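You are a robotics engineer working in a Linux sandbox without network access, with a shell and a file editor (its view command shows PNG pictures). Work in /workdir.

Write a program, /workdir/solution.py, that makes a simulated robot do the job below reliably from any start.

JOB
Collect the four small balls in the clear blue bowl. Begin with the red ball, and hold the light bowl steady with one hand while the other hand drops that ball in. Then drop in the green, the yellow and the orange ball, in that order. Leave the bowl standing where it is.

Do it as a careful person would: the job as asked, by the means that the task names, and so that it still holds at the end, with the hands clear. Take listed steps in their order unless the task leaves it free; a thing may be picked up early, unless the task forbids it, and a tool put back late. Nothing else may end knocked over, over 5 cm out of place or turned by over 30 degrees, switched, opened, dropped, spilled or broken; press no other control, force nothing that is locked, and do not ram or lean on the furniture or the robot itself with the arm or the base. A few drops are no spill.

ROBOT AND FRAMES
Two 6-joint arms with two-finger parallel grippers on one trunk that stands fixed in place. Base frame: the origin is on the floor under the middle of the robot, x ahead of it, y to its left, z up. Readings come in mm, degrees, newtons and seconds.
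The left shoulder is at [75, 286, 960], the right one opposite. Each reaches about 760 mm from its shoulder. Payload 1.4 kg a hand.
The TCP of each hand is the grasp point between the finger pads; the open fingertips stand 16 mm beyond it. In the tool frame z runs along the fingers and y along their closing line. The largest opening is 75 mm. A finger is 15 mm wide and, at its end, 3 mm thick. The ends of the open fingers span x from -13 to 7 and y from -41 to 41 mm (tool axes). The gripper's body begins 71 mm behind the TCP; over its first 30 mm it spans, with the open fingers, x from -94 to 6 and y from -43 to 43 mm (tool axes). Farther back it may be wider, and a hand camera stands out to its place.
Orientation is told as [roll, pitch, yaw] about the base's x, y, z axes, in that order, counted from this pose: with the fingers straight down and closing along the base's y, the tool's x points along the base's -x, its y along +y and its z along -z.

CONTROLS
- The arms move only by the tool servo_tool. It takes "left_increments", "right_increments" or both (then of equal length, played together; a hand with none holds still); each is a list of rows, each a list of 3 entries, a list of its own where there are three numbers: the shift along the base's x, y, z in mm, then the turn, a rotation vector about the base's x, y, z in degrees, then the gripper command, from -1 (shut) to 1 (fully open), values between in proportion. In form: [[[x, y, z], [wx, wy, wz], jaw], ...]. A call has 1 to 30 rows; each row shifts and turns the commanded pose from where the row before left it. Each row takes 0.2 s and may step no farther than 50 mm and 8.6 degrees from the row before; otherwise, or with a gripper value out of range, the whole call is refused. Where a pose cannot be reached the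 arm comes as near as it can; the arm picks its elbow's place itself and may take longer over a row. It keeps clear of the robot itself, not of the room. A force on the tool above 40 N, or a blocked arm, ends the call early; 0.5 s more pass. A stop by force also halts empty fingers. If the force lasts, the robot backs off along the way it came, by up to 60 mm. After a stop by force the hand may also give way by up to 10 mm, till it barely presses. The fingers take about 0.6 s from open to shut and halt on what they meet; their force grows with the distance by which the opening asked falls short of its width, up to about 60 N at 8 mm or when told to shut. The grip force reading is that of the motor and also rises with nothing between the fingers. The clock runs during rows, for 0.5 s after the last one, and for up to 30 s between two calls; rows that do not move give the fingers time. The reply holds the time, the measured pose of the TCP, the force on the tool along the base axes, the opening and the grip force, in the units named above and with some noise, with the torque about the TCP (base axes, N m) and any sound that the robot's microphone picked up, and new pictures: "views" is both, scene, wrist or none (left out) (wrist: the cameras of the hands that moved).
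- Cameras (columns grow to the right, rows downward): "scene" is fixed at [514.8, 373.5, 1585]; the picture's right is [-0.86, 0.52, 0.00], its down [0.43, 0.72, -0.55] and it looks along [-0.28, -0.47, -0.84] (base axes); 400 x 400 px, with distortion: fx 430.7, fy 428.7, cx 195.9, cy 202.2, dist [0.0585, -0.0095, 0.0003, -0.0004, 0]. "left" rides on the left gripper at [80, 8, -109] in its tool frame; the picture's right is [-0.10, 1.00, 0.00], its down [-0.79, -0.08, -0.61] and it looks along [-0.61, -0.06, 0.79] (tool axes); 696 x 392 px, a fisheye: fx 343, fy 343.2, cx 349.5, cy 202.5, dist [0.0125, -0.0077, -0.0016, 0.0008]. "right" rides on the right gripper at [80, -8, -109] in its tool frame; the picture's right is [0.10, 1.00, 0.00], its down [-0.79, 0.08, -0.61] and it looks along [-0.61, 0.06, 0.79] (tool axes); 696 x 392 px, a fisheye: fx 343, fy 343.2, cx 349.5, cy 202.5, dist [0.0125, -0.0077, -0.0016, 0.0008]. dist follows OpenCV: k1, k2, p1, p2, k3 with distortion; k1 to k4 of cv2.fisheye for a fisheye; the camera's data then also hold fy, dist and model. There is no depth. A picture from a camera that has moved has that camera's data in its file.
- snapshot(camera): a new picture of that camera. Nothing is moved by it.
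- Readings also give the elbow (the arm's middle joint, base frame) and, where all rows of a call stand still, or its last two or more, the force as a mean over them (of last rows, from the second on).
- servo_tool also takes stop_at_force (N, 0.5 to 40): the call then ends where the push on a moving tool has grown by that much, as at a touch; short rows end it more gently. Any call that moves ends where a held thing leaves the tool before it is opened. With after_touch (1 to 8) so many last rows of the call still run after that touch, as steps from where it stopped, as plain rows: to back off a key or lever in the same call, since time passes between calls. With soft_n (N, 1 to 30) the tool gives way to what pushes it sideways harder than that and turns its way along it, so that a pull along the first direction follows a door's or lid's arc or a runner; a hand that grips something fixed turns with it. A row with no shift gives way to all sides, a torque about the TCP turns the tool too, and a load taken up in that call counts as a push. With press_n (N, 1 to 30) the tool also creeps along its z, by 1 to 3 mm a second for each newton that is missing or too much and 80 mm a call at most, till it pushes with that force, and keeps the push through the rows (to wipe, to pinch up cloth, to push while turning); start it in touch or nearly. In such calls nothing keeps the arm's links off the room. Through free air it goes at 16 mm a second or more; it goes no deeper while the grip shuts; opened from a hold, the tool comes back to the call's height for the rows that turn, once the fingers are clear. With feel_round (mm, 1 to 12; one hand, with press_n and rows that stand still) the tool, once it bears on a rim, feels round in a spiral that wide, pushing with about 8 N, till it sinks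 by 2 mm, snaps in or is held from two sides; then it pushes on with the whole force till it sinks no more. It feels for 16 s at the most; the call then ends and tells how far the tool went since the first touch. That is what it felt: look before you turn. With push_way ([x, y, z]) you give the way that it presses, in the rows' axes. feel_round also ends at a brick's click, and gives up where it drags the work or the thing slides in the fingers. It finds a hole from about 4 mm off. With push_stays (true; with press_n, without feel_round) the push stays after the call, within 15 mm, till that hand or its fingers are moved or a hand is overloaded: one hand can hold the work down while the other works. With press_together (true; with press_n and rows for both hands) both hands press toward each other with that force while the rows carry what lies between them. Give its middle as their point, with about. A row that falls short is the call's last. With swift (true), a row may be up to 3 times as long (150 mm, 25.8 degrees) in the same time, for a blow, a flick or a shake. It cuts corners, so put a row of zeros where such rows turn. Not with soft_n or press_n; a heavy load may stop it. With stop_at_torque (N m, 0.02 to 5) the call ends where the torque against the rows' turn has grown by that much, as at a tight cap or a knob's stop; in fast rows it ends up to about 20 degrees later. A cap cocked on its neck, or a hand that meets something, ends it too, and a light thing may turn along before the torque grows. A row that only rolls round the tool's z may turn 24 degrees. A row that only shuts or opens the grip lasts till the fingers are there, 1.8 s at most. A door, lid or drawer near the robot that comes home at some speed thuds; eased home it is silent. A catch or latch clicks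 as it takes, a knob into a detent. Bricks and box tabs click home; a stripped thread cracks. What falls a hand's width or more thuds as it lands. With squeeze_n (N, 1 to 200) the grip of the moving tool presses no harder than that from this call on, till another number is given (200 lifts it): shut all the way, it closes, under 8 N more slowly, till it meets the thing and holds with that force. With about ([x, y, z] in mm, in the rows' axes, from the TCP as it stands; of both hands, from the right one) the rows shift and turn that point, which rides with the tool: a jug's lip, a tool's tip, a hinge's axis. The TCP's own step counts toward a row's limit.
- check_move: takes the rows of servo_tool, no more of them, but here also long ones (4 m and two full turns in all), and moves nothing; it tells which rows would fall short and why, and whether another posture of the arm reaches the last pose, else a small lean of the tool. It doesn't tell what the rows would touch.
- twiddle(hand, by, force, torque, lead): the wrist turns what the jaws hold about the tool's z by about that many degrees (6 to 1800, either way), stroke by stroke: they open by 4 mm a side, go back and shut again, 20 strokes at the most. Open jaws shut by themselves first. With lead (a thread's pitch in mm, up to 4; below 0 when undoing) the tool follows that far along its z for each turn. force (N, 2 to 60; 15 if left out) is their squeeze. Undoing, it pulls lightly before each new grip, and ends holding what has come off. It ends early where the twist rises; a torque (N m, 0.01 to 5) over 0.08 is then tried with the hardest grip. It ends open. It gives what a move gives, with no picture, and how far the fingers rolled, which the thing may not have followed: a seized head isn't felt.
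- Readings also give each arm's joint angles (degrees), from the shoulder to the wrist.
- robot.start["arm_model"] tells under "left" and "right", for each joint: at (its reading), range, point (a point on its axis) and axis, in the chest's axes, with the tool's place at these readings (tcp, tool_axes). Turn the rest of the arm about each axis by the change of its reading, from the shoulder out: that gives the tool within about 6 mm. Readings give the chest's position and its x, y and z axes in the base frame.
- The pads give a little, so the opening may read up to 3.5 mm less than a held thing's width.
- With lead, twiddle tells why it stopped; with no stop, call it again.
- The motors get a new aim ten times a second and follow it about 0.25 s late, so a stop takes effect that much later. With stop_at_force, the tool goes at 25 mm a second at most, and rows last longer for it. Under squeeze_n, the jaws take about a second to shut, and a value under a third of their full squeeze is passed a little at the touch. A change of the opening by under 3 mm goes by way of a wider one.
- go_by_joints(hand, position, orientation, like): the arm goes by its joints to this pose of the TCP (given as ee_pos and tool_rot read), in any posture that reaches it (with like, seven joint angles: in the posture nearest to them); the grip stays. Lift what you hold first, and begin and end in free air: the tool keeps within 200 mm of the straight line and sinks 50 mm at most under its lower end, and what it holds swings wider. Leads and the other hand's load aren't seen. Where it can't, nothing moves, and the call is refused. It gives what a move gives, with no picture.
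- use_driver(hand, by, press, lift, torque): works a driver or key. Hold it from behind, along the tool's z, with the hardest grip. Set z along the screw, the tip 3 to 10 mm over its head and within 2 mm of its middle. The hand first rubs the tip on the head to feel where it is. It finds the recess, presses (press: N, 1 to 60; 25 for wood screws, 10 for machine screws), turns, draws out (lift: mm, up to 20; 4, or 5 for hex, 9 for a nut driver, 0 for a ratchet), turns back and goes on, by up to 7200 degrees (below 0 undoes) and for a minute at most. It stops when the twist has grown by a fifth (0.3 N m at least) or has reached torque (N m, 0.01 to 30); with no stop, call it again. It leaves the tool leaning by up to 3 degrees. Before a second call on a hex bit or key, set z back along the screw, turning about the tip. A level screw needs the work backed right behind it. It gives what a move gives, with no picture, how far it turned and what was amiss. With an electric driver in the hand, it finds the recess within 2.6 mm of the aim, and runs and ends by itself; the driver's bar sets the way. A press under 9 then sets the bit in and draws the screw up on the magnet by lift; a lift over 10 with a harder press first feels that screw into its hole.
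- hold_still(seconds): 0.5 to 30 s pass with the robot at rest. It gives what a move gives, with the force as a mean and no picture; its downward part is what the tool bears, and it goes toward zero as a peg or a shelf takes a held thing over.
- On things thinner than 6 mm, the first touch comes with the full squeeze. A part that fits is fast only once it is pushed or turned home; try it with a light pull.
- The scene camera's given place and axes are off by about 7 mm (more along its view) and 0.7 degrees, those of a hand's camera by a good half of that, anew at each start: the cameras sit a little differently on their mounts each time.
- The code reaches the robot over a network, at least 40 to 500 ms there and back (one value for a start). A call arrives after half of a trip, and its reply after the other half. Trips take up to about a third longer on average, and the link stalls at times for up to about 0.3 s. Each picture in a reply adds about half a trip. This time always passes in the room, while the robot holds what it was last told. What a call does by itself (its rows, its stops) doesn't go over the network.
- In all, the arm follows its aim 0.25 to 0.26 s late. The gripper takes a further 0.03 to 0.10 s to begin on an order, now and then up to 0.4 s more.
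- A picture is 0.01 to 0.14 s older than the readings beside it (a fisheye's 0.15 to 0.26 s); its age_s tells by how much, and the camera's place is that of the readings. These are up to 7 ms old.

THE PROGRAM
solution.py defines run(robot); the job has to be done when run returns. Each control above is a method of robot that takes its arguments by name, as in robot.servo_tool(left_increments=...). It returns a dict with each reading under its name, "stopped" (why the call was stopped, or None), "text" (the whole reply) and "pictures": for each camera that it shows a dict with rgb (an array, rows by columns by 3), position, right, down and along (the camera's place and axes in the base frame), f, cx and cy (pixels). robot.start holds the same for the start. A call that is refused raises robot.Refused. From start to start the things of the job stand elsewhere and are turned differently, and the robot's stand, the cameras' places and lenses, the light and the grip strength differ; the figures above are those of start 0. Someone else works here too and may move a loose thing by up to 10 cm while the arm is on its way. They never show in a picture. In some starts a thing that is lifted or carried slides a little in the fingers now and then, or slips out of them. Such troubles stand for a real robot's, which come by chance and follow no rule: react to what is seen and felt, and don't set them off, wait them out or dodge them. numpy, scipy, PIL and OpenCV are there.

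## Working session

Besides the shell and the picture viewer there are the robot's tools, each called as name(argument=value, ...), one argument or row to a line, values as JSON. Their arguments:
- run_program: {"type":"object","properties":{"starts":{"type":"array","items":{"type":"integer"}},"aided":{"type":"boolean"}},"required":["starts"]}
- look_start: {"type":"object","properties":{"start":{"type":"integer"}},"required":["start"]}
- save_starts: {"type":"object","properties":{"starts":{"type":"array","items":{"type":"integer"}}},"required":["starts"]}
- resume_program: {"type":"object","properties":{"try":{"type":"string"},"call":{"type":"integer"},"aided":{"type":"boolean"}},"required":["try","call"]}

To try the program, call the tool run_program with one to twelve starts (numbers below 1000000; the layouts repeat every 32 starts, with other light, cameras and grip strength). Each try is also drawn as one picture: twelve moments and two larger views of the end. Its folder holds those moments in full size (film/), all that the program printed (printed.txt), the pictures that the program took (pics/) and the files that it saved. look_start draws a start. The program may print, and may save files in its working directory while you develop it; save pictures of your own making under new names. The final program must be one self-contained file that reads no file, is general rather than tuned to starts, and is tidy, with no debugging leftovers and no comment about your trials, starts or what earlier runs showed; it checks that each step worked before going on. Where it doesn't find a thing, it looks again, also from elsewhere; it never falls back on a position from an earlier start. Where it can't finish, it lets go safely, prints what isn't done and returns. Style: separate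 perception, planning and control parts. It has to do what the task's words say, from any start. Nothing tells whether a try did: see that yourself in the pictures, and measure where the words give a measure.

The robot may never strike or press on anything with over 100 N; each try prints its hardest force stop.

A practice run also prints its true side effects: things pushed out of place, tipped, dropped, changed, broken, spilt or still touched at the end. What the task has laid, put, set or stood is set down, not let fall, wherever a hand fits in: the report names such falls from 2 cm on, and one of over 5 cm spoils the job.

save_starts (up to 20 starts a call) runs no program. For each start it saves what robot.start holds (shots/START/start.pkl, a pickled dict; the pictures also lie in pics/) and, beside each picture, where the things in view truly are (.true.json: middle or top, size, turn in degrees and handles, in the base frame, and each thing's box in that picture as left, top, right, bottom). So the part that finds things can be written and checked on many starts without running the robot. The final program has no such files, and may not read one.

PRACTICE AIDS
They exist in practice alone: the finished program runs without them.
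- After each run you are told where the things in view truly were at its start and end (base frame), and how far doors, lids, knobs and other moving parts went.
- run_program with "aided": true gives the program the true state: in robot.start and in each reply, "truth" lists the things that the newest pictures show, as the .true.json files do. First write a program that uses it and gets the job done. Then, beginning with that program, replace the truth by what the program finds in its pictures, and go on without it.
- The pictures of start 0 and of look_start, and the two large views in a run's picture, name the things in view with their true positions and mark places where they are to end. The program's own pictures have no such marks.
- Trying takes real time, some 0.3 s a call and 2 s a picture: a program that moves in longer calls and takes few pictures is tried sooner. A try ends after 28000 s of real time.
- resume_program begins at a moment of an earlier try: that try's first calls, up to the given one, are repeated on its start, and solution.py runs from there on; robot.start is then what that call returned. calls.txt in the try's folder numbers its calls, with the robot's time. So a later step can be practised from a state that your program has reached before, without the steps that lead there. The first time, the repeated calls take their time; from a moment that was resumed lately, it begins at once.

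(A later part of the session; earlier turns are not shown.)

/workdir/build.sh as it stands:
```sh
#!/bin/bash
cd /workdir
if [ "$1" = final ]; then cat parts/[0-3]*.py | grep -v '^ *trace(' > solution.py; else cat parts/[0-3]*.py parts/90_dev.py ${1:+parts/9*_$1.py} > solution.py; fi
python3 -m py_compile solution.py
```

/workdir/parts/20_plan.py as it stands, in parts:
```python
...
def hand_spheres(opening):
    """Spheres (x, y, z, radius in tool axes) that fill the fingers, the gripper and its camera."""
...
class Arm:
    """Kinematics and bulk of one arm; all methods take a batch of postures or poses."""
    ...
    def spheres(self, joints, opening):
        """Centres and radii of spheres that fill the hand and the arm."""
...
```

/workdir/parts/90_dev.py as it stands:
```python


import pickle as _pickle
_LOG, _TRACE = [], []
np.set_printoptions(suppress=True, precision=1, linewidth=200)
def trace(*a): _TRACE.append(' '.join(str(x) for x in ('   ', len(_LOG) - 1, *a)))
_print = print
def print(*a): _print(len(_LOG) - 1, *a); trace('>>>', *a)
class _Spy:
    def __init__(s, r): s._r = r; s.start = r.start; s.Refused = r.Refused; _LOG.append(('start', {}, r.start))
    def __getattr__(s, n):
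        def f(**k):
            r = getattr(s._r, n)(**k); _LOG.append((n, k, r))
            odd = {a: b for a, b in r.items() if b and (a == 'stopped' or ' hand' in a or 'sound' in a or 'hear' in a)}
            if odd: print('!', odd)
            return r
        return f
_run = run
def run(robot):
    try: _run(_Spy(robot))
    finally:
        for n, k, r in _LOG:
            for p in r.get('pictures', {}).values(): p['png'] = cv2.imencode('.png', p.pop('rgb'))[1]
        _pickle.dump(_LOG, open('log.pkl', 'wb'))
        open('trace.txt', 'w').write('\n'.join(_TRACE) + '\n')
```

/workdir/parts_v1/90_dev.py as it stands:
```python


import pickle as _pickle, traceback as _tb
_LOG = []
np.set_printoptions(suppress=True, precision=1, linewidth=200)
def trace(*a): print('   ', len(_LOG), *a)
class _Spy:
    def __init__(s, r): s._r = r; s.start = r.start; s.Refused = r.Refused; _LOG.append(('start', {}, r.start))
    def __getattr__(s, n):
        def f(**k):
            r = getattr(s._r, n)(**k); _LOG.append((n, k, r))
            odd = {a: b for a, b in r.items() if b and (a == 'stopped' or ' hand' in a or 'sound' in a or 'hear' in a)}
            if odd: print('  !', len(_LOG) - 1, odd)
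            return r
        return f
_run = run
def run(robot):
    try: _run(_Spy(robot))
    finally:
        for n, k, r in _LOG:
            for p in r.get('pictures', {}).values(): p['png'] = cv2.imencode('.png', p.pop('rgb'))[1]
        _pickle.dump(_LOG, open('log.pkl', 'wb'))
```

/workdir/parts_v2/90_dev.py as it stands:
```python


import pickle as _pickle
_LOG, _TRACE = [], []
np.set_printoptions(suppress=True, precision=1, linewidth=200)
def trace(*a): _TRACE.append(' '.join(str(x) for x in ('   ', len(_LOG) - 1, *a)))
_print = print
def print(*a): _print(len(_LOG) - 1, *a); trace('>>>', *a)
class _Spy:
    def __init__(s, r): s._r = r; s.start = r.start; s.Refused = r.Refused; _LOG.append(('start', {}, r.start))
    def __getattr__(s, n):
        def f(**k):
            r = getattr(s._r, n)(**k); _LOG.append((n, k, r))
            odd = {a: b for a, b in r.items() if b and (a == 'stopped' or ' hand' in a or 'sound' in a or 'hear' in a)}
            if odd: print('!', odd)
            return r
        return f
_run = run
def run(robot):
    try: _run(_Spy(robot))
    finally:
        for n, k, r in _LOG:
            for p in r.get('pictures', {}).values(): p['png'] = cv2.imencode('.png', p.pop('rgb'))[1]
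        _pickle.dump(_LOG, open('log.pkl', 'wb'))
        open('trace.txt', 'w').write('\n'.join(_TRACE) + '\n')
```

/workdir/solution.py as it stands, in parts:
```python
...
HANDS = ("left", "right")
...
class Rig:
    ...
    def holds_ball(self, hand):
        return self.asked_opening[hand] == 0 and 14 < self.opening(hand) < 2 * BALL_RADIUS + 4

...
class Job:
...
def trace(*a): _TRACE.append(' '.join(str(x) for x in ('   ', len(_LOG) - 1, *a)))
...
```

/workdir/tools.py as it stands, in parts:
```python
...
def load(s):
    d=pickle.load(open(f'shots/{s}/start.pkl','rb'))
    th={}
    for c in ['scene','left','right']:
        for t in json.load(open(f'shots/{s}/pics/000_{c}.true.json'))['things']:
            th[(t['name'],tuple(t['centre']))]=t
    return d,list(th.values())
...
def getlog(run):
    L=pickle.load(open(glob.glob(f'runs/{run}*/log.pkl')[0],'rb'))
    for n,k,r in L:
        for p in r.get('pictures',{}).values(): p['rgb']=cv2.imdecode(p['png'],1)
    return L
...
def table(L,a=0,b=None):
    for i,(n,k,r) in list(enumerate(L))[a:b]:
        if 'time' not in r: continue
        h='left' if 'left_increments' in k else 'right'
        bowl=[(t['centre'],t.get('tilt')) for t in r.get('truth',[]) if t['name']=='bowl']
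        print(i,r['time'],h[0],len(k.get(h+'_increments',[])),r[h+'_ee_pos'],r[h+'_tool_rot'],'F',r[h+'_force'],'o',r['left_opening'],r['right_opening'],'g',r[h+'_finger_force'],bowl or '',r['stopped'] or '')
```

```bash
cd /workdir && for s in 0 1 2 3 4 5; do echo "== $s"; grep -E "SLIP|>>>" runs/011_start$s/trace.txt; done; echo; cat runs/011_start4/trace.txt | sed -n 1,60p
```

```text
== 0
    15 SLIP right 0 3 7 [435.0, -282.3, 847.7]
    17 >>> Trying again: the right hand was stopped: injected slip.
    44 SLIP left 0 1 7 [428.0, 64.0, 810.1]
    46 >>> Trying again: the left hand was stopped: injected slip.
    71 >>> ! {'heard': 'thud'}
    71 SLIP right 1 3 11 [431.5, -135.7, 870.3]
    73 >>> Trying again: the right hand was stopped: injected slip.
    78 >>> Trying again: the yellow ball does not show under the hand.
    102 >>> ! {'heard': 'thud'}
    102 SLIP left 1 5 17 [418.7, 30.7, 872.7]
    104 >>> Trying again: the left hand was stopped: injected slip.
    119 >>> All four balls are in the bowl.
== 1
    18 SLIP right 3 0 7 [345.7, -82.7, 810.6]
    20 >>> Trying again: the right hand was stopped: injected slip.
    50 SLIP right 1 6 11 [346.4, -97.9, 874.8]
    52 >>> Trying again: the right hand was stopped: injected slip.
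    78 SLIP left 3 0 6 [340.4, -88.9, 804.5]
    80 >>> Trying again: the left hand was stopped: injected slip.
    87 >>> All four balls are in the bowl.
== 2
    16 >>> ! {'heard': 'thud'}
    16 SLIP right 1 4 15 [392.5, -34.8, 875.3]
    18 >>> Trying again: the right hand was stopped: injected slip.
    44 SLIP left 1 8 12 [357.4, 93.6, 870.3]
    46 >>> Trying again: the left hand was stopped: injected slip.
    71 >>> ! {'heard': 'thud'}
    71 SLIP left 1 4 13 [397.4, 145.3, 869.6]
    73 >>> Trying again: the left hand was stopped: injected slip.
    89 >>> All four balls are in the bowl.
== 3
    17 SLIP right 1 3 13 [504.4, -112.0, 860.7]
    19 >>> Trying again: the right hand was stopped: injected slip.
    46 SLIP left 2 2 7 [460.6, -44.1, 834.9]
    48 >>> Trying again: the left hand was stopped: injected slip.
    74 SLIP left 0 0 7 [387.9, 104.5, 792.6]
    76 >>> Trying again: the left hand was stopped: injected slip.
    94 >>> All four balls are in the bowl.
== 4
    15 SLIP right 0 2 7 [491.8, -155.6, 824.3]
    17 >>> Trying again: the right hand was stopped: injected slip.
    29 >>> Aiming again: the bowl does not show under the hand.
    47 SLIP left 1 7 13 [347.5, 98.4, 875.8]
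    49 >>> Trying again: the left hand was stopped: injected slip.
    52 >>> Trying again: the green ball does not show under the hand.
    78 SLIP right 0 1 7 [310.2, -259.2, 815.5]
    80 >>> Trying again: the right hand was stopped: injected slip.
    107 SLIP left 2 2 6 [338.2, 78.4, 842.8]
    109 >>> Trying again: the left hand was stopped: injected slip.
    115 >>> All four balls are in the bowl.
== 5
    18 SLIP right 3 1 6 [419.8, -65.8, 790.8]
    20 >>> Trying again: the right hand was stopped: injected slip.
    50 >>> ! {'heard': 'thud'}
    50 SLIP right 1 9 19 [444.9, -148.9, 873.8]
    52 >>> Trying again: the right hand was stopped: injected slip.
    75 >>> ! {'heard': 'thud'}
    75 SLIP left 1 10 18 [451.5, -12.1, 879.7]
    77 >>> Trying again: the left hand was stopped: injected slip.
    92 >>> All four balls are in the bowl.

    2 {'left': 68}
    3 left bowl 0.75 [-12.8   1.7  75.5]
    5 left bowl 0.37 [-9.3  6.1 64.8]
    6 left bowl 0 [-1.3  2.5 31.8]
    7 left bowl settle [ 0.5  0.4 -0.2]
    8 {'right': 68}
    9 right red 0.45 [ 12.2  13.5 114.6]
    11 right red 0.13 [11.3  1.9 49.5]
    12 right red 0 [ 6.  -0.9 16.1]
    13 right red settle [-0.2 -1.8  0.6]
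    15 SLIP right 0 2 7 [491.8, -155.6, 824.3]
    17 >>> Trying again: the right hand was stopped: injected slip.
    21 {'right': 69}
    22 right red 0.45 [ 20.6   0.9 110.3]
    24 right red 0.13 [13.3 -1.9 59.8]
    25 right red 0 [ 2.4 -4.  14. ]
    26 right red settle [ 2.3 -3.2  1.9]
    29 >>> Aiming again: the bowl does not show under the hand.
    30 right bowl 0.55 [ 9.5 25.2 72.1]
    31 right bowl 0 [15.2 10.9 37.3]
    32 right drop [ -2.1  -2.6 -10.9] [ 1.1  0.8 -1. ]
    39 {'left': 38}
    40 left green 0.45 [ -4.2  -6.6 117.4]
    42 left green 0.13 [ 3.  -1.6 51.6]
    43 left green 0 [ 2.9  1.4 14.8]
    44 left green settle [-0.4  1.6 -1.5]
    47 SLIP left 1 7 13 [347.5, 98.4, 875.8]
    49 >>> Trying again: the left hand was stopped: injected slip.
    51 {'left': 72}
    52 >>> Trying again: the green ball does not show under the hand.
    56 {'left': 72}
    57 left green 0.45 [53.8  5.7 89.8]
    59 left green 0.13 [20.3  4.4 30. ]
    60 left green 0 [ 9.8  3.  11.3]
    61 left green settle [ 9.  -1.9  8.1]
    62 left green settle [ 5.  -1.8  4.7]
    63 left green settle [ 1.6 -1.6  1.2]
    66 left bowl 0.55 [11.1 -1.4 70.1]
    67 left bowl 0 [ 8.  -0.4 43.6]
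    68 left drop [-1.8  1.7 -4.8] [-0.7  2.  -0.2]
    70 {'left': 77, 'right': 28}
    72 right yellow 0.45 [  0.4  10.8 114.5]
    74 right yellow 0.13 [ 1.  -1.3 52.4]
    75 right yellow 0 [ 0.3 -2.  14.2]
    76 right yellow settle [ 1.  -2.4 -0.6]
    78 SLIP right 0 1 7 [310.2, -259.2, 815.5]
    80 >>> Trying again: the right hand was stopped: injected slip.
    84 {'left': 76, 'right': 28}
    85 right yellow 0.45 [  1.2   2.2 110.2]
    87 right yellow 0.13 [ 4.2  0.9 56.8]
    88 right yellow 0 [ 1.9 -1.  14.1]
    89 right yellow settle [-0.3 -1.5  0.6]
    92 right bowl 0.55 [ 9.5 11.3 81.9]
    93 right bowl 0 [11.6 -0.  43.2]
    94 right drop [ 0.7 -1.6 -0.2] [ 1.3 -2.2  0. ]
    96 {'left': 44}
    98 left orange 0.45 [ -4.   -6.7 114.2]
    100 left orange 0.13 [ 0.6 -1.  50.7]
    101 left orange 0 [ 1.2  0.4 11.1]
    102 left orange settle [2.6 0.2 4.4]
```

View /workdir/runs/011_start0/film.png

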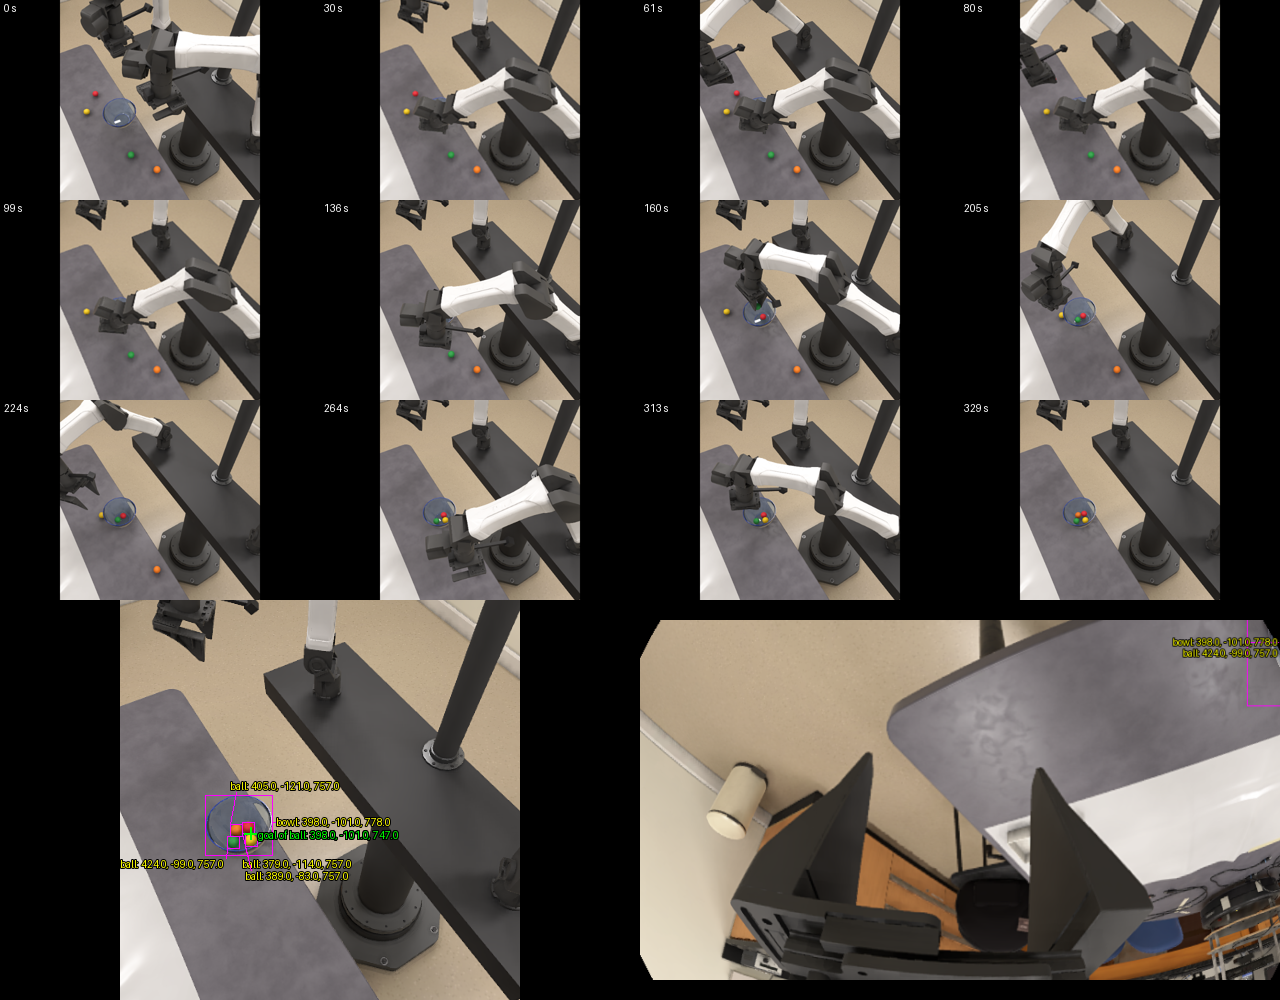

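```bash
cd /workdir && cat > parts/92_move.py <<'EOF'


# dev only: believe a thing to be up to 10 cm from where it is
_locate = Job.locate
def _locate2(self, name):
    _locate(self, name)
    if not hasattr(self, '_done'):
        self._done = set(); self._rng = np.random.default_rng(int(abs(self.rig.robot.start['left_ee_pos'][1]) * 10))
    carrying = any(self.rig.holds_ball(h) for h in HANDS)
    key = (name, len(self.collected), carrying)
    if key in self._done or (name == 'bowl' and (self.holder or not (carrying or not self.collected))): return
    self._done.add(key)
    a = self._rng.uniform(0, 2 * np.pi); d = self._rng.choice([30, 60, 100, 100])
    seen = self.world.known[name]
    self.world.known[name] = replace(seen, place=seen.place + d * np.array([np.cos(a), np.sin(a), 0]))
    trace('MOVE', name, d, round(np.degrees(a)))
Job.locate = _locate2
EOF
./build.sh move && tail -3 solution.py
```

```text
    self.world.known[name] = replace(seen, place=seen.place + d * np.array([np.cos(a), np.sin(a), 0]))
    trace('MOVE', name, d, round(np.degrees(a)))
Job.locate = _locate2
```

run_program(
  starts=[8,9,10,11,12,7],
  aided=true,
)

```text
start 8: the program ran to its end; ended at 232 s after 79 calls; force stops 0; side effects: none; picture: runs/012_start8/film.png
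truly, at the start (base frame, mm): ball middle [527.0, -187.0, 753.0], turned 16.0 degrees; bowl middle [421.0, 53.0, 778.0], turned -59.0 degrees; ball middle [420.0, 240.0, 753.0], turned 25.0 degrees; ball middle [374.0, -142.0, 753.0], turned 3.0 degrees; ball middle [564.0, 146.0, 753.0], turned -126.0 degrees
truly, at the end (base frame, mm): ball middle [426.0, 25.0, 757.0], turned 31.0 degrees; bowl middle [420.0, 50.0, 778.0], turned -58.0 degrees; ball middle [423.0, 76.0, 757.0], turned 20.0 degrees; ball middle [400.0, 35.0, 757.0], turned -114.0 degrees; ball middle [424.0, 51.0, 765.0], turned 166.0 degrees; ball tray middle [675.0, -485.0, 753.0], turned -90.0 degrees
3 Trying again: the bowl is not where it was.
28 Trying again: the green ball is not where it was.
38 Aiming again: the bowl is not where it was.
45 Trying again: the yellow ball does not show under the hand.
55 Aiming again: the bowl is not where it was.
62 Trying again: the orange ball is not where it was.
72 Aiming again: the bowl is not where it was.
79 All four balls are in the bowl.

start 9: the program ran to its end; ended at 233 s after 83 calls; force stops 0; side effects: none; picture: runs/012_start9/film.png
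truly, at the start (base frame, mm): ball middle [466.0, -158.0, 753.0], turned -132.0 degrees; bowl middle [372.0, 80.0, 778.0], turned 18.0 degrees; ball middle [507.0, 276.0, 753.0], turned -103.0 degrees; ball middle [493.0, -298.0, 753.0], turned -105.0 degrees; ball middle [424.0, 354.0, 753.0], turned -16.0 degrees; ball tray middle [625.0, -485.0, 753.0], turned -90.0 degrees
truly, at the end (base frame, mm): ball middle [375.0, 103.0, 757.0], turned 125.0 degrees; bowl middle [373.0, 78.0, 778.0], turned 21.0 degrees; ball middle [368.0, 56.0, 757.0], turned -176.0 degrees; ball middle [348.0, 77.0, 757.0], turned -106.0 degrees; ball middle [392.0, 82.0, 757.0], turned -130.0 degrees; ball tray middle [625.0, -485.0, 753.0], turned -90.0 degrees
3 Trying again: the bowl is not where it was.
28 Trying again: the green ball is not where it was.
38 Aiming again: the bowl is not where it was.
45 Trying again: the yellow ball does not show under the hand.
64 Trying again: the orange ball does not show under the hand.
74 Aiming again: the bowl does not show under the hand.
83 All four balls are in the bowl.

start 10: the program ran to its end; ended at 205 s after 75 calls; force stops 0; side effects: none; picture: runs/012_start10/film.png
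truly, at the start (base frame, mm): ball middle [494.0, -319.0, 753.0], turned 135.0 degrees; bowl middle [514.0, -68.0, 778.0], turned 165.0 degrees; ball middle [433.0, 82.0, 753.0], turned 22.0 degrees; ball middle [394.0, -223.0, 753.0], turned 4.0 degrees; ball middle [455.0, 322.0, 753.0], turned -152.0 degrees
truly, at the end (base frame, mm): ball middle [526.0, -95.0, 757.0], turned -29.0 degrees; bowl middle [513.0, -73.0, 778.0], turned 164.0 degrees; ball middle [526.0, -51.0, 757.0], turned 161.0 degrees; ball middle [487.0, -78.0, 757.0], turned 78.0 degrees; ball middle [513.0, -73.0, 763.0], turned 142.0 degrees
3 Trying again: the bowl is not where it was.
35 Aiming again: the bowl is not where it was.
41 Trying again: the yellow ball does not show under the hand.
51 Aiming again: the bowl is not where it was.
58 Trying again: the orange ball is not where it was.
68 Aiming again: the bowl is not where it was.
75 All four balls are in the bowl.

start 11: the program ran to its end; ended at 85 s after 35 calls; force stops 0; side effects: bowl is still touched; picture: runs/012_start11/film.png
truly, at the start (base frame, mm): ball middle [456.0, -274.0, 753.0], turned 29.0 degrees; bowl middle [342.0, 32.0, 778.0], turned 79.0 degrees; ball middle [472.0, 4.0, 753.0], turned -31.0 degrees; ball middle [370.0, -190.0, 753.0], turned -126.0 degrees; ball middle [503.0, 185.0, 753.0], turned 120.0 degrees
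truly, at the end (base frame, mm): ball middle [341.0, 26.0, 758.0], turned 23.0 degrees; bowl middle [342.0, 31.0, 779.0], turned 81.0 degrees; ball middle [472.0, 4.0, 753.0], turned -31.0 degrees; ball middle [370.0, -190.0, 753.0], turned -126.0 degrees; ball middle [503.0, 185.0, 753.0], turned 120.0 degrees
ees)'}
24 Trying again: the right hand fell 31 mm and 1 degrees short.
25 ! {'right hand out of reach, approached as far as the arm can': 'row 1 (row 1: the arm would meet the other arm; short by 8.0 mm and 0.0 degrees)'}
25 Trying again: the right hand fell 31 mm and 1 degrees short.
26 ! {'right hand out of reach, approached as far as the arm can': 'row 1 (row 1: the arm would meet the other arm; short by 8.0 mm and 0.0 degrees)'}
26 Trying again: the right hand fell 31 mm and 1 degrees short.
27 ! {'right hand out of reach, approached as far as the arm can': 'row 1 (row 1: the arm would meet the other arm; short by 7.0 mm and 0.0 degrees)'}
27 Trying again: the right hand fell 31 mm and 1 degrees short.
28 ! {'right hand out of reach, approached as far as the arm can': 'row 1 (row 1: the arm would meet the other arm; short by 8.0 mm and 0.0 degrees)'}
28 Trying again: the right hand fell 30 mm and 1 degrees short.
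29 ! {'right hand out of reach, approached as far as the arm can': 'row 1 (row 1: the arm would meet the other arm; short by 8.0 mm and 0.0 degrees)'}
29 Trying again: the right hand fell 30 mm and 1 degrees short.
30 ! {'right hand out of reach, approached as far as the arm can': 'row 1 (row 1: the arm would meet the other arm; short by 8.0 mm and 0.0 degrees)'}
30 Trying again: the right hand fell 30 mm and 1 degrees short.
30 Stopping: the red ball could not be brought in.
31 ! {'right hand out of reach, approached as far as the arm can': 'row 1 (row 1: the arm would meet the other arm; short by 8.0 mm and 0.0 degrees)'}
31 While withdrawing: the right hand fell 30 mm and 1 degrees short.
32 ! {'right hand out of reach, approached as far as the arm can': 'row 1 (row 1: the arm would meet the other arm; short by 7.0 mm and 0.0 degrees)'}
33 ! {'right hand out of reach, approached as far as the arm can': 'row 1 (row 1: the arm would meet the other arm; short by 19.0 mm and 0.0 degrees)'}
33 While withdrawing: the right hand fell 532 mm and 32 degrees short.
34 ! {'right hand out of reach, approached as far as the arm can': 'row 1 (row 1: the arm would meet the other arm; short by 20.0 mm and 0.0 degrees)'}
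34 While withdrawing: the right hand fell 532 mm and 32 degrees short.
35 ! {'right hand out of reach, approached as far as the arm can': 'row 1 (row 1: the arm would meet the other arm; short by 20.0 mm and 0.0 degrees)'}
35 While withdrawing: the right hand fell 532 mm and 32 degrees short.
35 Not in the bowl: red, green, yellow, orange.

start 12: the program ran to its end; ended at 220 s after 72 calls; force stops 0; side effects: none; picture: runs/012_start12/film.png
truly, at the start (base frame, mm): ball middle [437.0, -221.0, 753.0], turned -143.0 degrees; bowl middle [460.0, -7.0, 778.0], turned -94.0 degrees; ball middle [425.0, 112.0, 753.0], turned 24.0 degrees; ball middle [523.0, -315.0, 753.0], turned 171.0 degrees; ball middle [445.0, 350.0, 753.0], turned 76.0 degrees
truly, at the end (base frame, mm): ball middle [455.0, 11.0, 757.0], turned 148.0 degrees; bowl middle [460.0, -13.0, 778.0], turned -93.0 degrees; ball middle [472.0, -23.0, 757.0], turned -80.0 degrees; ball middle [435.0, -19.0, 757.0], turned -72.0 degrees; ball middle [455.0, -10.0, 773.0], turned 0.0 degrees
26 Trying again: the green ball is not where it was.
42 Trying again: the yellow ball does not show under the hand.
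53 Aiming again: the bowl is not where it was.
72 All four balls are in the bowl.

start 7: the program ran to its end; ended at 230 s after 86 calls; force stops 0; side effects: none; picture: runs/012_start7/film.png
truly, at the start (base frame, mm): ball middle [392.0, 85.0, 753.0], turned -55.0 degrees; bowl middle [231.0, 202.0, 778.0], turned 100.0 degrees; ball middle [83.0, 499.0, 753.0], turned 84.0 degrees; ball middle [320.0, 94.0, 753.0], turned 135.0 degrees; ball middle [247.0, 398.0, 753.0], turned -48.0 degrees
truly, at the end (base frame, mm): ball middle [237.0, 181.0, 757.0], turned 75.0 degrees; bowl middle [230.0, 200.0, 778.0], turned 100.0 degrees; ball middle [251.0, 211.0, 757.0], turned 37.0 degrees; ball middle [208.0, 191.0, 757.0], turned 104.0 degrees; ball middle [223.0, 220.0, 757.0], turned 115.0 degrees; plastic table sheet middle [548.0, 477.0, 741.0], its own corners [[33.0, 686.0, 740.0], [768.0, -53.0, 740.0], [1084.0, 265.0, 740.0], [473.0, 878.0, 740.0]], 100% lying open
2 Trying again: neither hand can hold the bowl while the other fetches the red ball.
28 Trying again: the green ball does not show under the hand.
39 Aiming again: the bowl is not where it was.
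57 Trying again: no hand can get at the orange ball.
66 Aiming again: the left hand cannot get into the bowl.
66 Aiming again: the left hand cannot get into the bowl.
66 Trying again: the left hand cannot get into the bowl.
86 All four balls are in the bowl.
```

```bash
cd /workdir && cat runs/012_start11/trace.txt | cut -c1-250 | head -40; python3 - <<'EOF'
from tools import *
L=getlog('012_start11')
table(L,10,36)
for i in (19,20,21,22,23):
    r=L[i][2]; print(i,r['left_joint angles'],r['right_joint angles'],r['left_elbow'],r['right_elbow'],r['left_ee_pos'],r['left_tool_rot'])
print(L[22][2]['text'])
EOF
```

```text
    2 MOVE bowl 100 49
    2 MOVE red 30 240
    2 {'left': 55}
    3 >>> Trying again: the bowl is not where it was.
    5 {'left': 72}
    6 left bowl 0.75 [ 7.7 -0.2 76.6]
    8 left bowl 0.37 [ 9.1 -1.7 61.7]
    9 left bowl 0 [ 9.2  4.6 39.2]
    10 left bowl settle [ 0.4  0.5 -3.1]
    11 {'right': 76}
    12 right red 0.45 [ -7.3  10.3 113.1]
    14 right red 0.13 [ 3.2  2.5 52.5]
    15 right red 0 [ 4.8  0.3 16.6]
    16 right red settle [-0.5 -0.  -1.3]
    19 right bowl 0.55 [42.1  6.7 64. ]
    20 right bowl 0 [ 21.7 -11.6  43.7]
    21 right drop [1.7 0.8 2.4] [-3.  -1.5 -0.6]
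    23 >>> ! {'right hand out of reach, approached as far as the arm can': 'row 4 (row 4: the arm would meet the other arm; short by 8.0 mm and 0.0 degrees)'}
    23 >>> Trying again: the right hand fell 31 mm and 1 degrees short.
    24 >>> ! {'right hand out of reach, approached as far as the arm can': 'row 1 (row 1: the arm would meet the other arm; short by 8.0 mm and 0.0 degrees)'}
    24 >>> Trying again: the right hand fell 31 mm and 1 degrees short.
    25 >>> ! {'right hand out of reach, approached as far as the arm can': 'row 1 (row 1: the arm would meet the other arm; short by 8.0 mm and 0.0 degrees)'}
    25 >>> Trying again: the right hand fell 31 mm and 1 degrees short.
    26 >>> ! {'right hand out of reach, approached as far as the arm can': 'row 1 (row 1: the arm would meet the other arm; short by 8.0 mm and 0.0 degrees)'}
    26 >>> Trying again: the right hand fell 31 mm and 1 degrees short.
    27 >>> ! {'right hand out of reach, approached as far as the arm can': 'row 1 (row 1: the arm would meet the other arm; short by 7.0 mm and 0.0 degrees)'}
    27 >>> Trying again: the right hand fell 31 mm and 1 degrees short.
    28 >>> ! {'right hand out of reach, approached as far as the arm can': 'row 1 (row 1: the arm would meet the other arm; short by 8.0 mm and 0.0 degrees)'}
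    28 >>> Trying again: the right hand fell 30 mm and 1 degrees short.
    29 >>> ! {'right hand out of reach, approached as far as the arm can': 'row 1 (row 1: the arm would meet the other arm; short by 8.0 mm and 0.0 degrees)'}
    29 >>> Trying again: the right hand fell 30 mm and 1 degrees short.
    30 >>> ! {'right hand out of reach, approached as far as the arm can': 'row 1 (row 1: the arm would meet the other arm; short by 8.0 mm and 0.0 degrees)'}
    30 >>> Trying again: the right hand fell 30 mm and 1 degrees short.
    30 >>> Stopping: the red ball could not be brought in.
    31 >>> ! {'right hand out of reach, approached as far as the arm can': 'row 1 (row 1: the arm would meet the other arm; short by 8.0 mm and 0.0 degrees)'}
    31 >>> While withdrawing: the right hand fell 30 mm and 1 degrees short.
    32 >>> ! {'right hand out of reach, approached as far as the arm can': 'row 1 (row 1: the arm would meet the other arm; short by 7.0 mm and 0.0 degrees)'}
    33 >>> ! {'right hand out of reach, approached as far as the arm can': 'row 1 (row 1: the arm would meet the other arm; short by 19.0 mm and 0.0 degrees)'}
    33 >>> While withdrawing: the right hand fell 532 mm and 32 degrees short.
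    34 >>> ! {'right hand out of reach, approached as far as the arm can': 'row 1 (row 1: the arm would meet the other arm; short by 20.0 mm and 0.0 degrees)'}
10 35.6 l 6 [349.5, 87.1, 809.2] [-17.8, -7.2, -13.5] F [-1.6, 1.4, 0.2] o 30.2 75.3 g 0.1 [([342.0, 32.0, 778.0], 0)] 
11 39.7 l 3 [349.9, 87.1, 808.7] [-17.8, -7.1, -13.3] F [-1.1, -0.3, 0.3] o 4.3 75.3 g 18.8 [([343.0, 31.0, 779.0], 1)] 
12 43.8 r 11 [451.4, -284.8, 873.8] [0.1, -1.2, -0.2] F [-5.6, 0.1, -0.6] o 4.3 75.3 g 0.1 [([343.0, 31.0, 779.0], 1)] 
13 46.0 r 3 [451.5, -284.7, 873.3] [0.1, -1.0, 0.0] F [-5.2, -0.4, -0.4] o 4.3 52.0 g 0.0 [([343.0, 31.0, 779.0], 1)] 
14 48.3 r 8 [458.8, -275.1, 811.3] [0.0, 0.2, 0.4] F [-1.7, 0.0, 0.8] o 4.3 52.0 g 0.1 [([343.0, 31.0, 779.0], 1)] 
15 50.9 r 6 [458.5, -272.3, 774.6] [0.1, -0.6, 0.0] F [-0.3, -1.1, 1.8] o 4.3 52.0 g 0.1 [([343.0, 31.0, 779.0], 1)] 
16 53.3 r 5 [451.5, -272.0, 756.8] [0.0, 0.5, -0.4] F [-4.0, -0.2, 1.3] o 4.3 52.0 g 0.0 [([343.0, 31.0, 779.0], 1)] 
17 56.7 r 3 [451.8, -272.3, 756.0] [-0.3, 0.5, -0.4] F [-1.5, -0.2, 1.4] o 4.3 24.9 g 22.3 [([343.0, 31.0, 779.0], 1)] 
18 58.8 r 7 [448.5, -272.4, 853.2] [-0.3, 1.4, -0.3] F [-1.0, 0.0, -2.5] o 4.3 24.9 g 21.7 [([343.0, 31.0, 779.0], 1)] 
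19 63.7 r 19 [341.4, 15.7, 872.8] [11.3, -20.5, -14.2] F [3.0, 2.7, -0.5] o 4.3 24.9 g 22.0 [([343.0, 31.0, 779.0], 1)] 
20 66.7 r 6 [333.6, 41.9, 850.6] [15.1, -23.1, -16.4] F [-0.1, 0.7, 2.1] o 4.3 24.9 g 22.3 [([342.0, 31.0, 779.0], 1)] 
21 69.5 r 7 [328.8, 41.0, 798.1] [13.5, -22.4, -15.5] F [-2.3, -2.5, 0.9] o 4.3 24.9 g 22.4 [([342.0, 31.0, 779.0], 1)] 
22 71.6 r 3 [330.2, 42.7, 798.9] [14.0, -22.6, -15.7] F [1.0, -1.0, 1.0] o 4.3 36.5 g 0.1 [([342.0, 31.0, 779.0], 1)] 
23 73.2 r 7 [327.1, 37.6, 845.2] [12.2, -21.9, -15.0] F [1.1, 0.3, -1.6] o 4.3 36.5 g 0.0 [([342.0, 31.0, 779.0], 1)] 
24 74.3 r 3 [327.2, 37.7, 845.2] [12.2, -21.9, -15.0] F [0.5, 0.7, -2.0] o 4.3 36.5 g 0.0 [([342.0, 31.0, 779.0], 1)] 
25 75.3 r 3 [327.2, 37.8, 845.3] [12.2, -21.9, -15.0] F [1.2, -0.7, -1.3] o 4.3 36.5 g 0.1 [([342.0, 31.0, 779.0], 1)] 
26 76.2 r 3 [327.2, 37.8, 845.4] [12.2, -21.9, -15.0] F [1.4, -0.2, -2.3] o 4.3 36.5 g 0.1 [([342.0, 31.0, 779.0], 1)] 
27 77.2 r 3 [327.2, 37.9, 845.4] [12.2, -21.9, -15.0] F [0.1, -0.2, -1.3] o 4.3 36.5 g 0.0 [([342.0, 31.0, 779.0], 1)] 
28 78.1 r 3 [327.2, 38.0, 845.5] [12.2, -21.9, -15.0] F [0.9, -0.4, -1.7] o 4.3 36.5 g 0.0 [([342.0, 31.0, 779.0], 1)] 
29 79.1 r 3 [327.2, 38.0, 845.6] [12.3, -21.9, -15.0] F [0.8, -0.1, -0.9] o 4.3 36.5 g 0.0 [([342.0, 31.0, 779.0], 1)] 
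30 80.1 r 3 [327.2, 38.1, 845.7] [12.3, -21.9, -15.0] F [0.8, 0.9, -1.9] o 4.3 36.5 g 0.1 [([342.0, 31.0, 779.0], 1)] 
31 81.0 r 3 [327.2, 38.1, 845.7] [12.3, -21.9, -15.0] F [1.9, -0.1, -2.1] o 4.3 36.5 g 0.1 [([342.0, 31.0, 779.0], 1)] 
32 82.0 r 3 [327.0, 38.2, 846.0] [12.3, -21.9, -15.0] F [0.5, -0.2, -1.5] o 4.3 36.5 g 0.1 [([342.0, 31.0, 779.0], 1)] 
33 83.0 r 17 [327.2, 38.3, 847.5] [12.1, -21.9, -14.9] F [0.4, -0.4, -2.1] o 4.3 74.9 g 0.1 [([342.0, 31.0, 779.0], 1)] 
34 84.0 r 17 [327.3, 38.4, 847.5] [12.1, -21.9, -14.9] F [1.1, -0.8, -1.1] o 4.3 74.9 g 0.1 [([342.0, 31.0, 779.0], 1)] 
35 85.0 r 17 [327.3, 38.4, 847.6] [12.2, -21.9, -14.9] F [-0.1, -1.2, -1.8] o 4.3 74.9 g 0.1 [([342.0, 31.0, 779.0], 1)] 
19 [27.5, 28.8, 0.0, 110.8, 29.1, 74.5, 14.6] [48.2, 23.7, 0.0, 101.2, 35.1, 102.3, 58.2] [189.7, 233.8, 1191.8] [146.8, -204.5, 1202.0] [349.5, 87.2, 808.3] [-17.8, -7.0, -13.3]
20 [27.5, 28.8, 0.0, 110.8, 29.1, 74.4, 14.6] [52.0, 25.8, 0.0, 104.8, 26.1, 104.8, 62.2] [189.7, 233.8, 1191.8] [144.2, -194.9, 1198.6] [349.5, 87.2, 808.3] [-17.8, -7.0, -13.3]
21 [27.5, 28.8, 0.0, 110.8, 29.1, 74.4, 14.6] [52.4, 32.2, 0.0, 108.1, 18.1, 104.8, 62.4] [189.7, 233.8, 1191.8] [157.3, -172.7, 1180.3] [349.4, 87.2, 808.3] [-17.8, -7.0, -13.3]
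22 [27.5, 28.8, 0.0, 110.8, 29.1, 74.4, 14.6] [52.4, 32.2, 0.0, 108.1, 17.6, 104.8, 62.4] [189.7, 233.8, 1191.8] [157.3, -172.7, 1180.3] [349.4, 87.2, 808.3] [-17.8, -7.0, -13.3]
23 [27.5, 28.8, 0.0, 110.8, 29.1, 74.4, 14.6] [52.3, 26.9, 0.0, 103.6, 29.2, 104.8, 62.3] [189.7, 233.8, 1191.8] [146.4, -189.1, 1195.3] [349.4, 87.2, 808.3] [-17.8, -7.0, -13.3]
time: 71.6
left_ee_pos: [349.4, 87.2, 808.3]
left_tool_rot: [-17.8, -7.0, -13.3]
left_force: [-0.4, 0.3, 1.7]
left_mean force: [-0.31, 0.29, 1.1]
left_ft_torque: [0.03, -0.02, 0.0]
left_opening: 4.3
left_finger_force: 19.1
left_joint angles: [27.5, 28.8, 0.0, 110.8, 29.1, 74.4, 14.6]
left_elbow: [189.7, 233.8, 1191.8]
right_ee_pos: [330.2, 42.7, 798.9]
right_tool_rot: [14.0, -22.6, -15.7]
right_force: [1.0, -1.0, 1.0]
right_mean force: [-0.23, -0.44, 0.93]
right_ft_torque: [0.02, 0.04, 0.02]
right_opening: 36.5
right_finger_force: 0.1
right_joint angles: [52.4, 32.2, 0.0, 108.1, 17.6, 104.8, 62.4]
right_elbow: [157.3, -172.7, 1180.3]
right joints allow a turn about the tool's z of: [50.0, -20.0]
chest position: [-0.1, 0.1, 960.0]
chest axes: [[1.0, 0.0, 0.0], [0.0, 1.0, 0.0], [0.0, 0.0, 1.0]]
```

View /workdir/runs/012_start11/film.png

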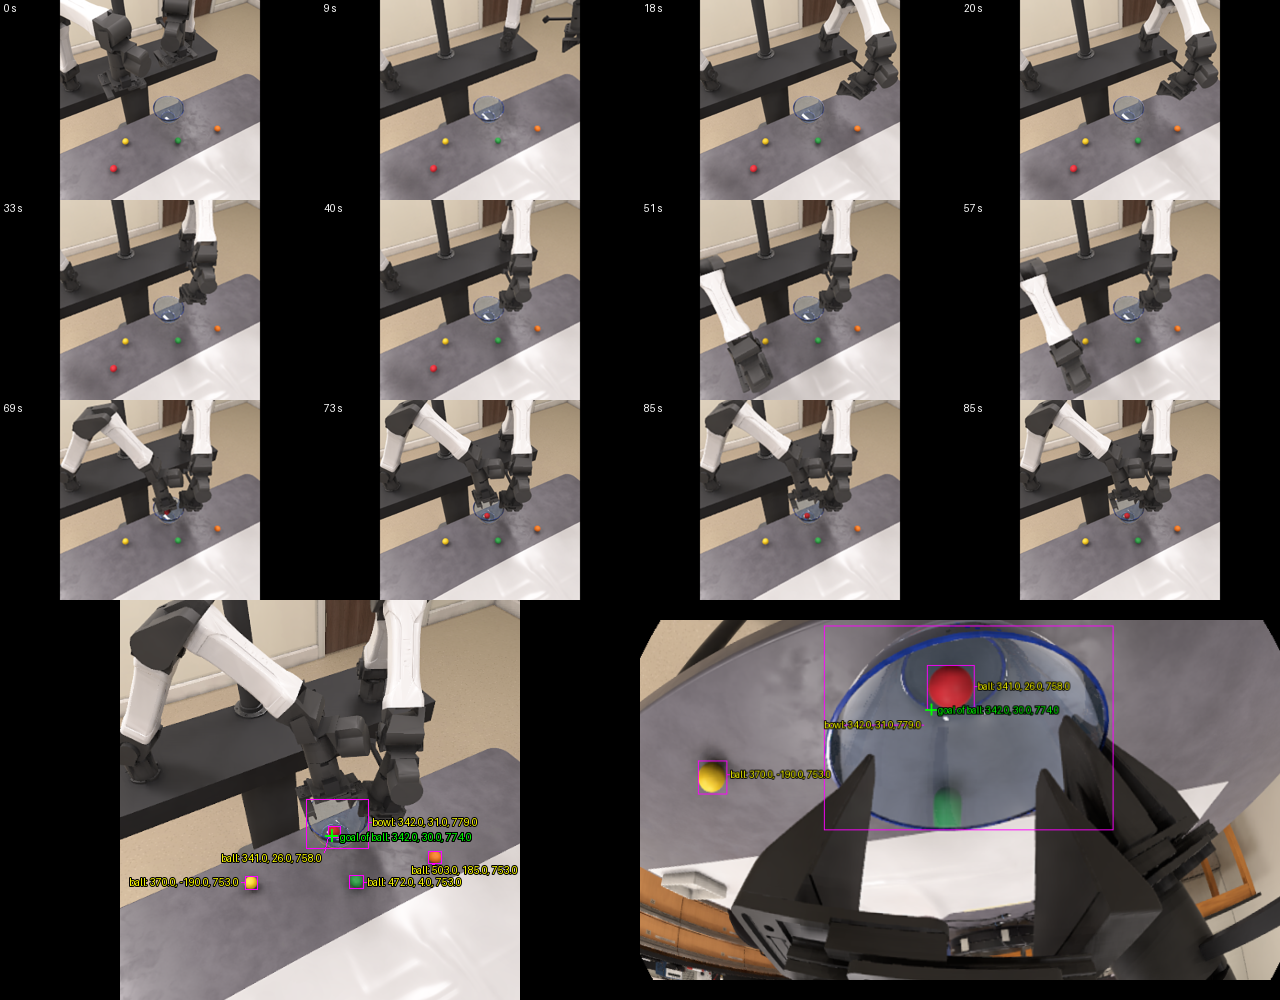

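```bash
cd /workdir && cat replay.py | head -20; cat > ev13.py <<'EOF'
import sys, glob, pickle, numpy as np
src=''.join(open(f).read() for f in sorted(glob.glob('parts/[0-3]*.py'))); exec(src)
np.set_printoptions(suppress=True,precision=1,linewidth=200)
res=[]
for f in sorted(glob.glob('runs/*/log.pkl')):
    if f[5:8]<sys.argv[1]: continue
    L=pickle.load(open(f,'rb')); d=L[0][2]
    arms={h:Arm(d['arm_model'][h],d['chest position'],d['chest axes']) for h in HANDS}
    best=(1e9,); hit=[]
    for i,(n,k,r) in enumerate(L):
        if 'left_joint angles' not in r: continue
        (a,ra),(b,rb)=[arms[h].spheres(np.array([r[h+'_joint angles']]),r[h+'_opening']) for h in HANDS]
        D=cdist(a[0],b[0])-ra[:,None]-rb; ij=np.unravel_index(D.argmin(),D.shape)
        msg=[v for q,v in r.items() if 'out of reach' in q]
        nh=len(hand_spheres(75))
        Dh=D[:nh,:nh].min(); Dl=min(D[nh:].min(),D[:,nh:].min())
        if msg: hit.append((i,round(D.min()),round(Dh),round(Dl),[int(x) for x in ij],msg[0][:60]))
        if D.min()<best[0]: best=(round(D.min()),i,round(Dh),round(Dl),[int(x) for x in ij])
    res.append((best,f,hit[:2]))
print(len(hand_spheres(75)))
for r in sorted(res)[:25]: print(r)
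print([ (r[1],r[2]) for r in res if r[2]])
EOF
python3 ev13.py 003
```

```text
import os,time,sys,glob
from tools import *
exec(''.join(open(f).read() for f in sorted(glob.glob('parts/[0123]*.py'))))
def trace(*a): pass
np.set_printoptions(suppress=True,linewidth=200,precision=1)
def getlog(run):
    L=pickle.load(open(f'runs/{run}/log.pkl','rb'))
    for n,k,r in L:
        for p in r.get('pictures',{}).values(): p['rgb']=cv2.imdecode(p['png'],1)
    return L
if __name__=='__main__':
    L=getlog(sys.argv[1]); a,b=int(sys.argv[2]),int(sys.argv[3])
    class R: start=L[0][2]; Refused=Exception
    rig=Rig(R); w=World()
    for i,(n,k,r) in enumerate(L[:b]):
        if not r.get('pictures'): continue
        rig.reading=r; near=w.update(*rig.views())
        if i>=a:
            print(i,list(r['pictures']),'table %.0f'%w.table,'|',*[f"{n}:{s.place} o{s.found.outline:.2f}"+(f" n{np.degrees(s.found.normal[:2])}" if n=='bowl' else '') for n,s in near.items()])
            if len(sys.argv)>4: print('     known',*[f"{n}:{s.place}" for n,s in w.known.items()]); print('     true ',*[f"{t['name']}:{t['centre']}" for t in r.get('truth',[]) if t['name'] in ('ball','bowl')])Traceback (most recent call last):
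  File "/workdir/ev13.py", line 7, in <module>
    L=pickle.load(open(f,'rb')); d=L[0][2]
                                   ~~~~^^^
IndexError: tuple index out of range
```

```bash
cd /workdir && sed -i "s/L=pickle.load(open(f,'rb')); d=L\[0\]\[2\]/L=pickle.load(open(f,'rb'))\n    if len(L[0])<3: continue\n    d=L[0][2]/" ev13.py && python3 ev13.py 003
```

```text
62
((-14, 33, -14, 5, [54, 35]), 'runs/012_start11/log.pkl', [(23, 5, 5, 6, [54, 35], 'row 4 (row 4: the arm would meet the other arm; short by 8.0'), (24, 5, 5, 6, [54, 35], 'row 1 (row 1: the arm would meet the other arm; short by 8.0')])
((-6, 25, -6, 31, [54, 24]), 'runs/011_start1/log.pkl', [])
((-1, 18, 6, -1, [68, 71]), 'runs/005_start2/log.pkl', [])
((0, 14, 19, 0, [68, 71]), 'runs/005_start4/log.pkl', [])
((0, 18, 0, 21, [22, 24]), 'runs/005_start11/log.pkl', [])
((1, 29, 1, 31, [54, 17]), 'runs/005_start6/log.pkl', [])
((2, 22, 2, 30, [54, 19]), 'runs/007_start29/log.pkl', [])
((4, 15, 5, 4, [71, 71]), 'runs/005_start10/log.pkl', [])
((4, 19, 4, 18, [54, 53]), 'runs/008_start134/log.pkl', [])
((5, 9, 11, 5, [47, 71]), 'runs/005_start7/log.pkl', [(31, 11, 42, 11, [66, 71], 'row 2 (row 2: the arm would meet the other arm; short by 16.')])
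((6, 16, 6, 31, [54, 50]), 'runs/004_start0/log.pkl', [])
((6, 19, 6, 17, [54, 53]), 'runs/007_start19/log.pkl', [])
((6, 31, 6, 29, [51, 48]), 'runs/011_start2/log.pkl', [])
((7, 21, 7, 24, [54, 27]), 'runs/007_start28/log.pkl', [])
((8, 18, 8, 21, [54, 56]), 'runs/008_start500008/log.pkl', [])
((8, 18, 13, 8, [70, 71]), 'runs/007_start26/log.pkl', [])
((9, 17, 9, 25, [38, 32]), 'runs/005_start8/log.pkl', [])
((9, 18, 20, 9, [68, 71]), 'runs/012_start7/log.pkl', [])
((11, 17, 11, 35, [54, 50]), 'runs/005_start5/log.pkl', [])
((11, 18, 11, 15, [54, 53]), 'runs/007_start20/log.pkl', [])
((11, 18, 11, 21, [54, 53]), 'runs/006_start17/log.pkl', [])
((11, 21, 16, 11, [71, 71]), 'runs/012_start9/log.pkl', [])
((12, 19, 12, 25, [2, 7]), 'runs/010_start71/log.pkl', [])
((12, 19, 15, 12, [71, 71]), 'runs/008_start5250/log.pkl', [])
((12, 19, 29, 12, [48, 71]), 'runs/007_start21/log.pkl', [])
[('runs/005_start7/log.pkl', [(31, 11, 42, 11, [66, 71], 'row 2 (row 2: the arm would meet the other arm; short by 16.')]), ('runs/006_start7/log.pkl', [(3, 517, 641, 517, [65, 65], "row 7 (row 7: the arm would meet the robot's body; short by "), (5, 517, 661, 517, [65, 65], "row 1 (row 1: the arm would meet the robot's body; short by ")]), ('runs/012_start11/log.pkl', [(23, 5, 5, 6, [54, 35], 'row 4 (row 4: the arm would meet the other arm; short by 8.0'), (24, 5, 5, 6, [54, 35], 'row 1 (row 1: the arm would meet the other arm; short by 8.0')])]
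```

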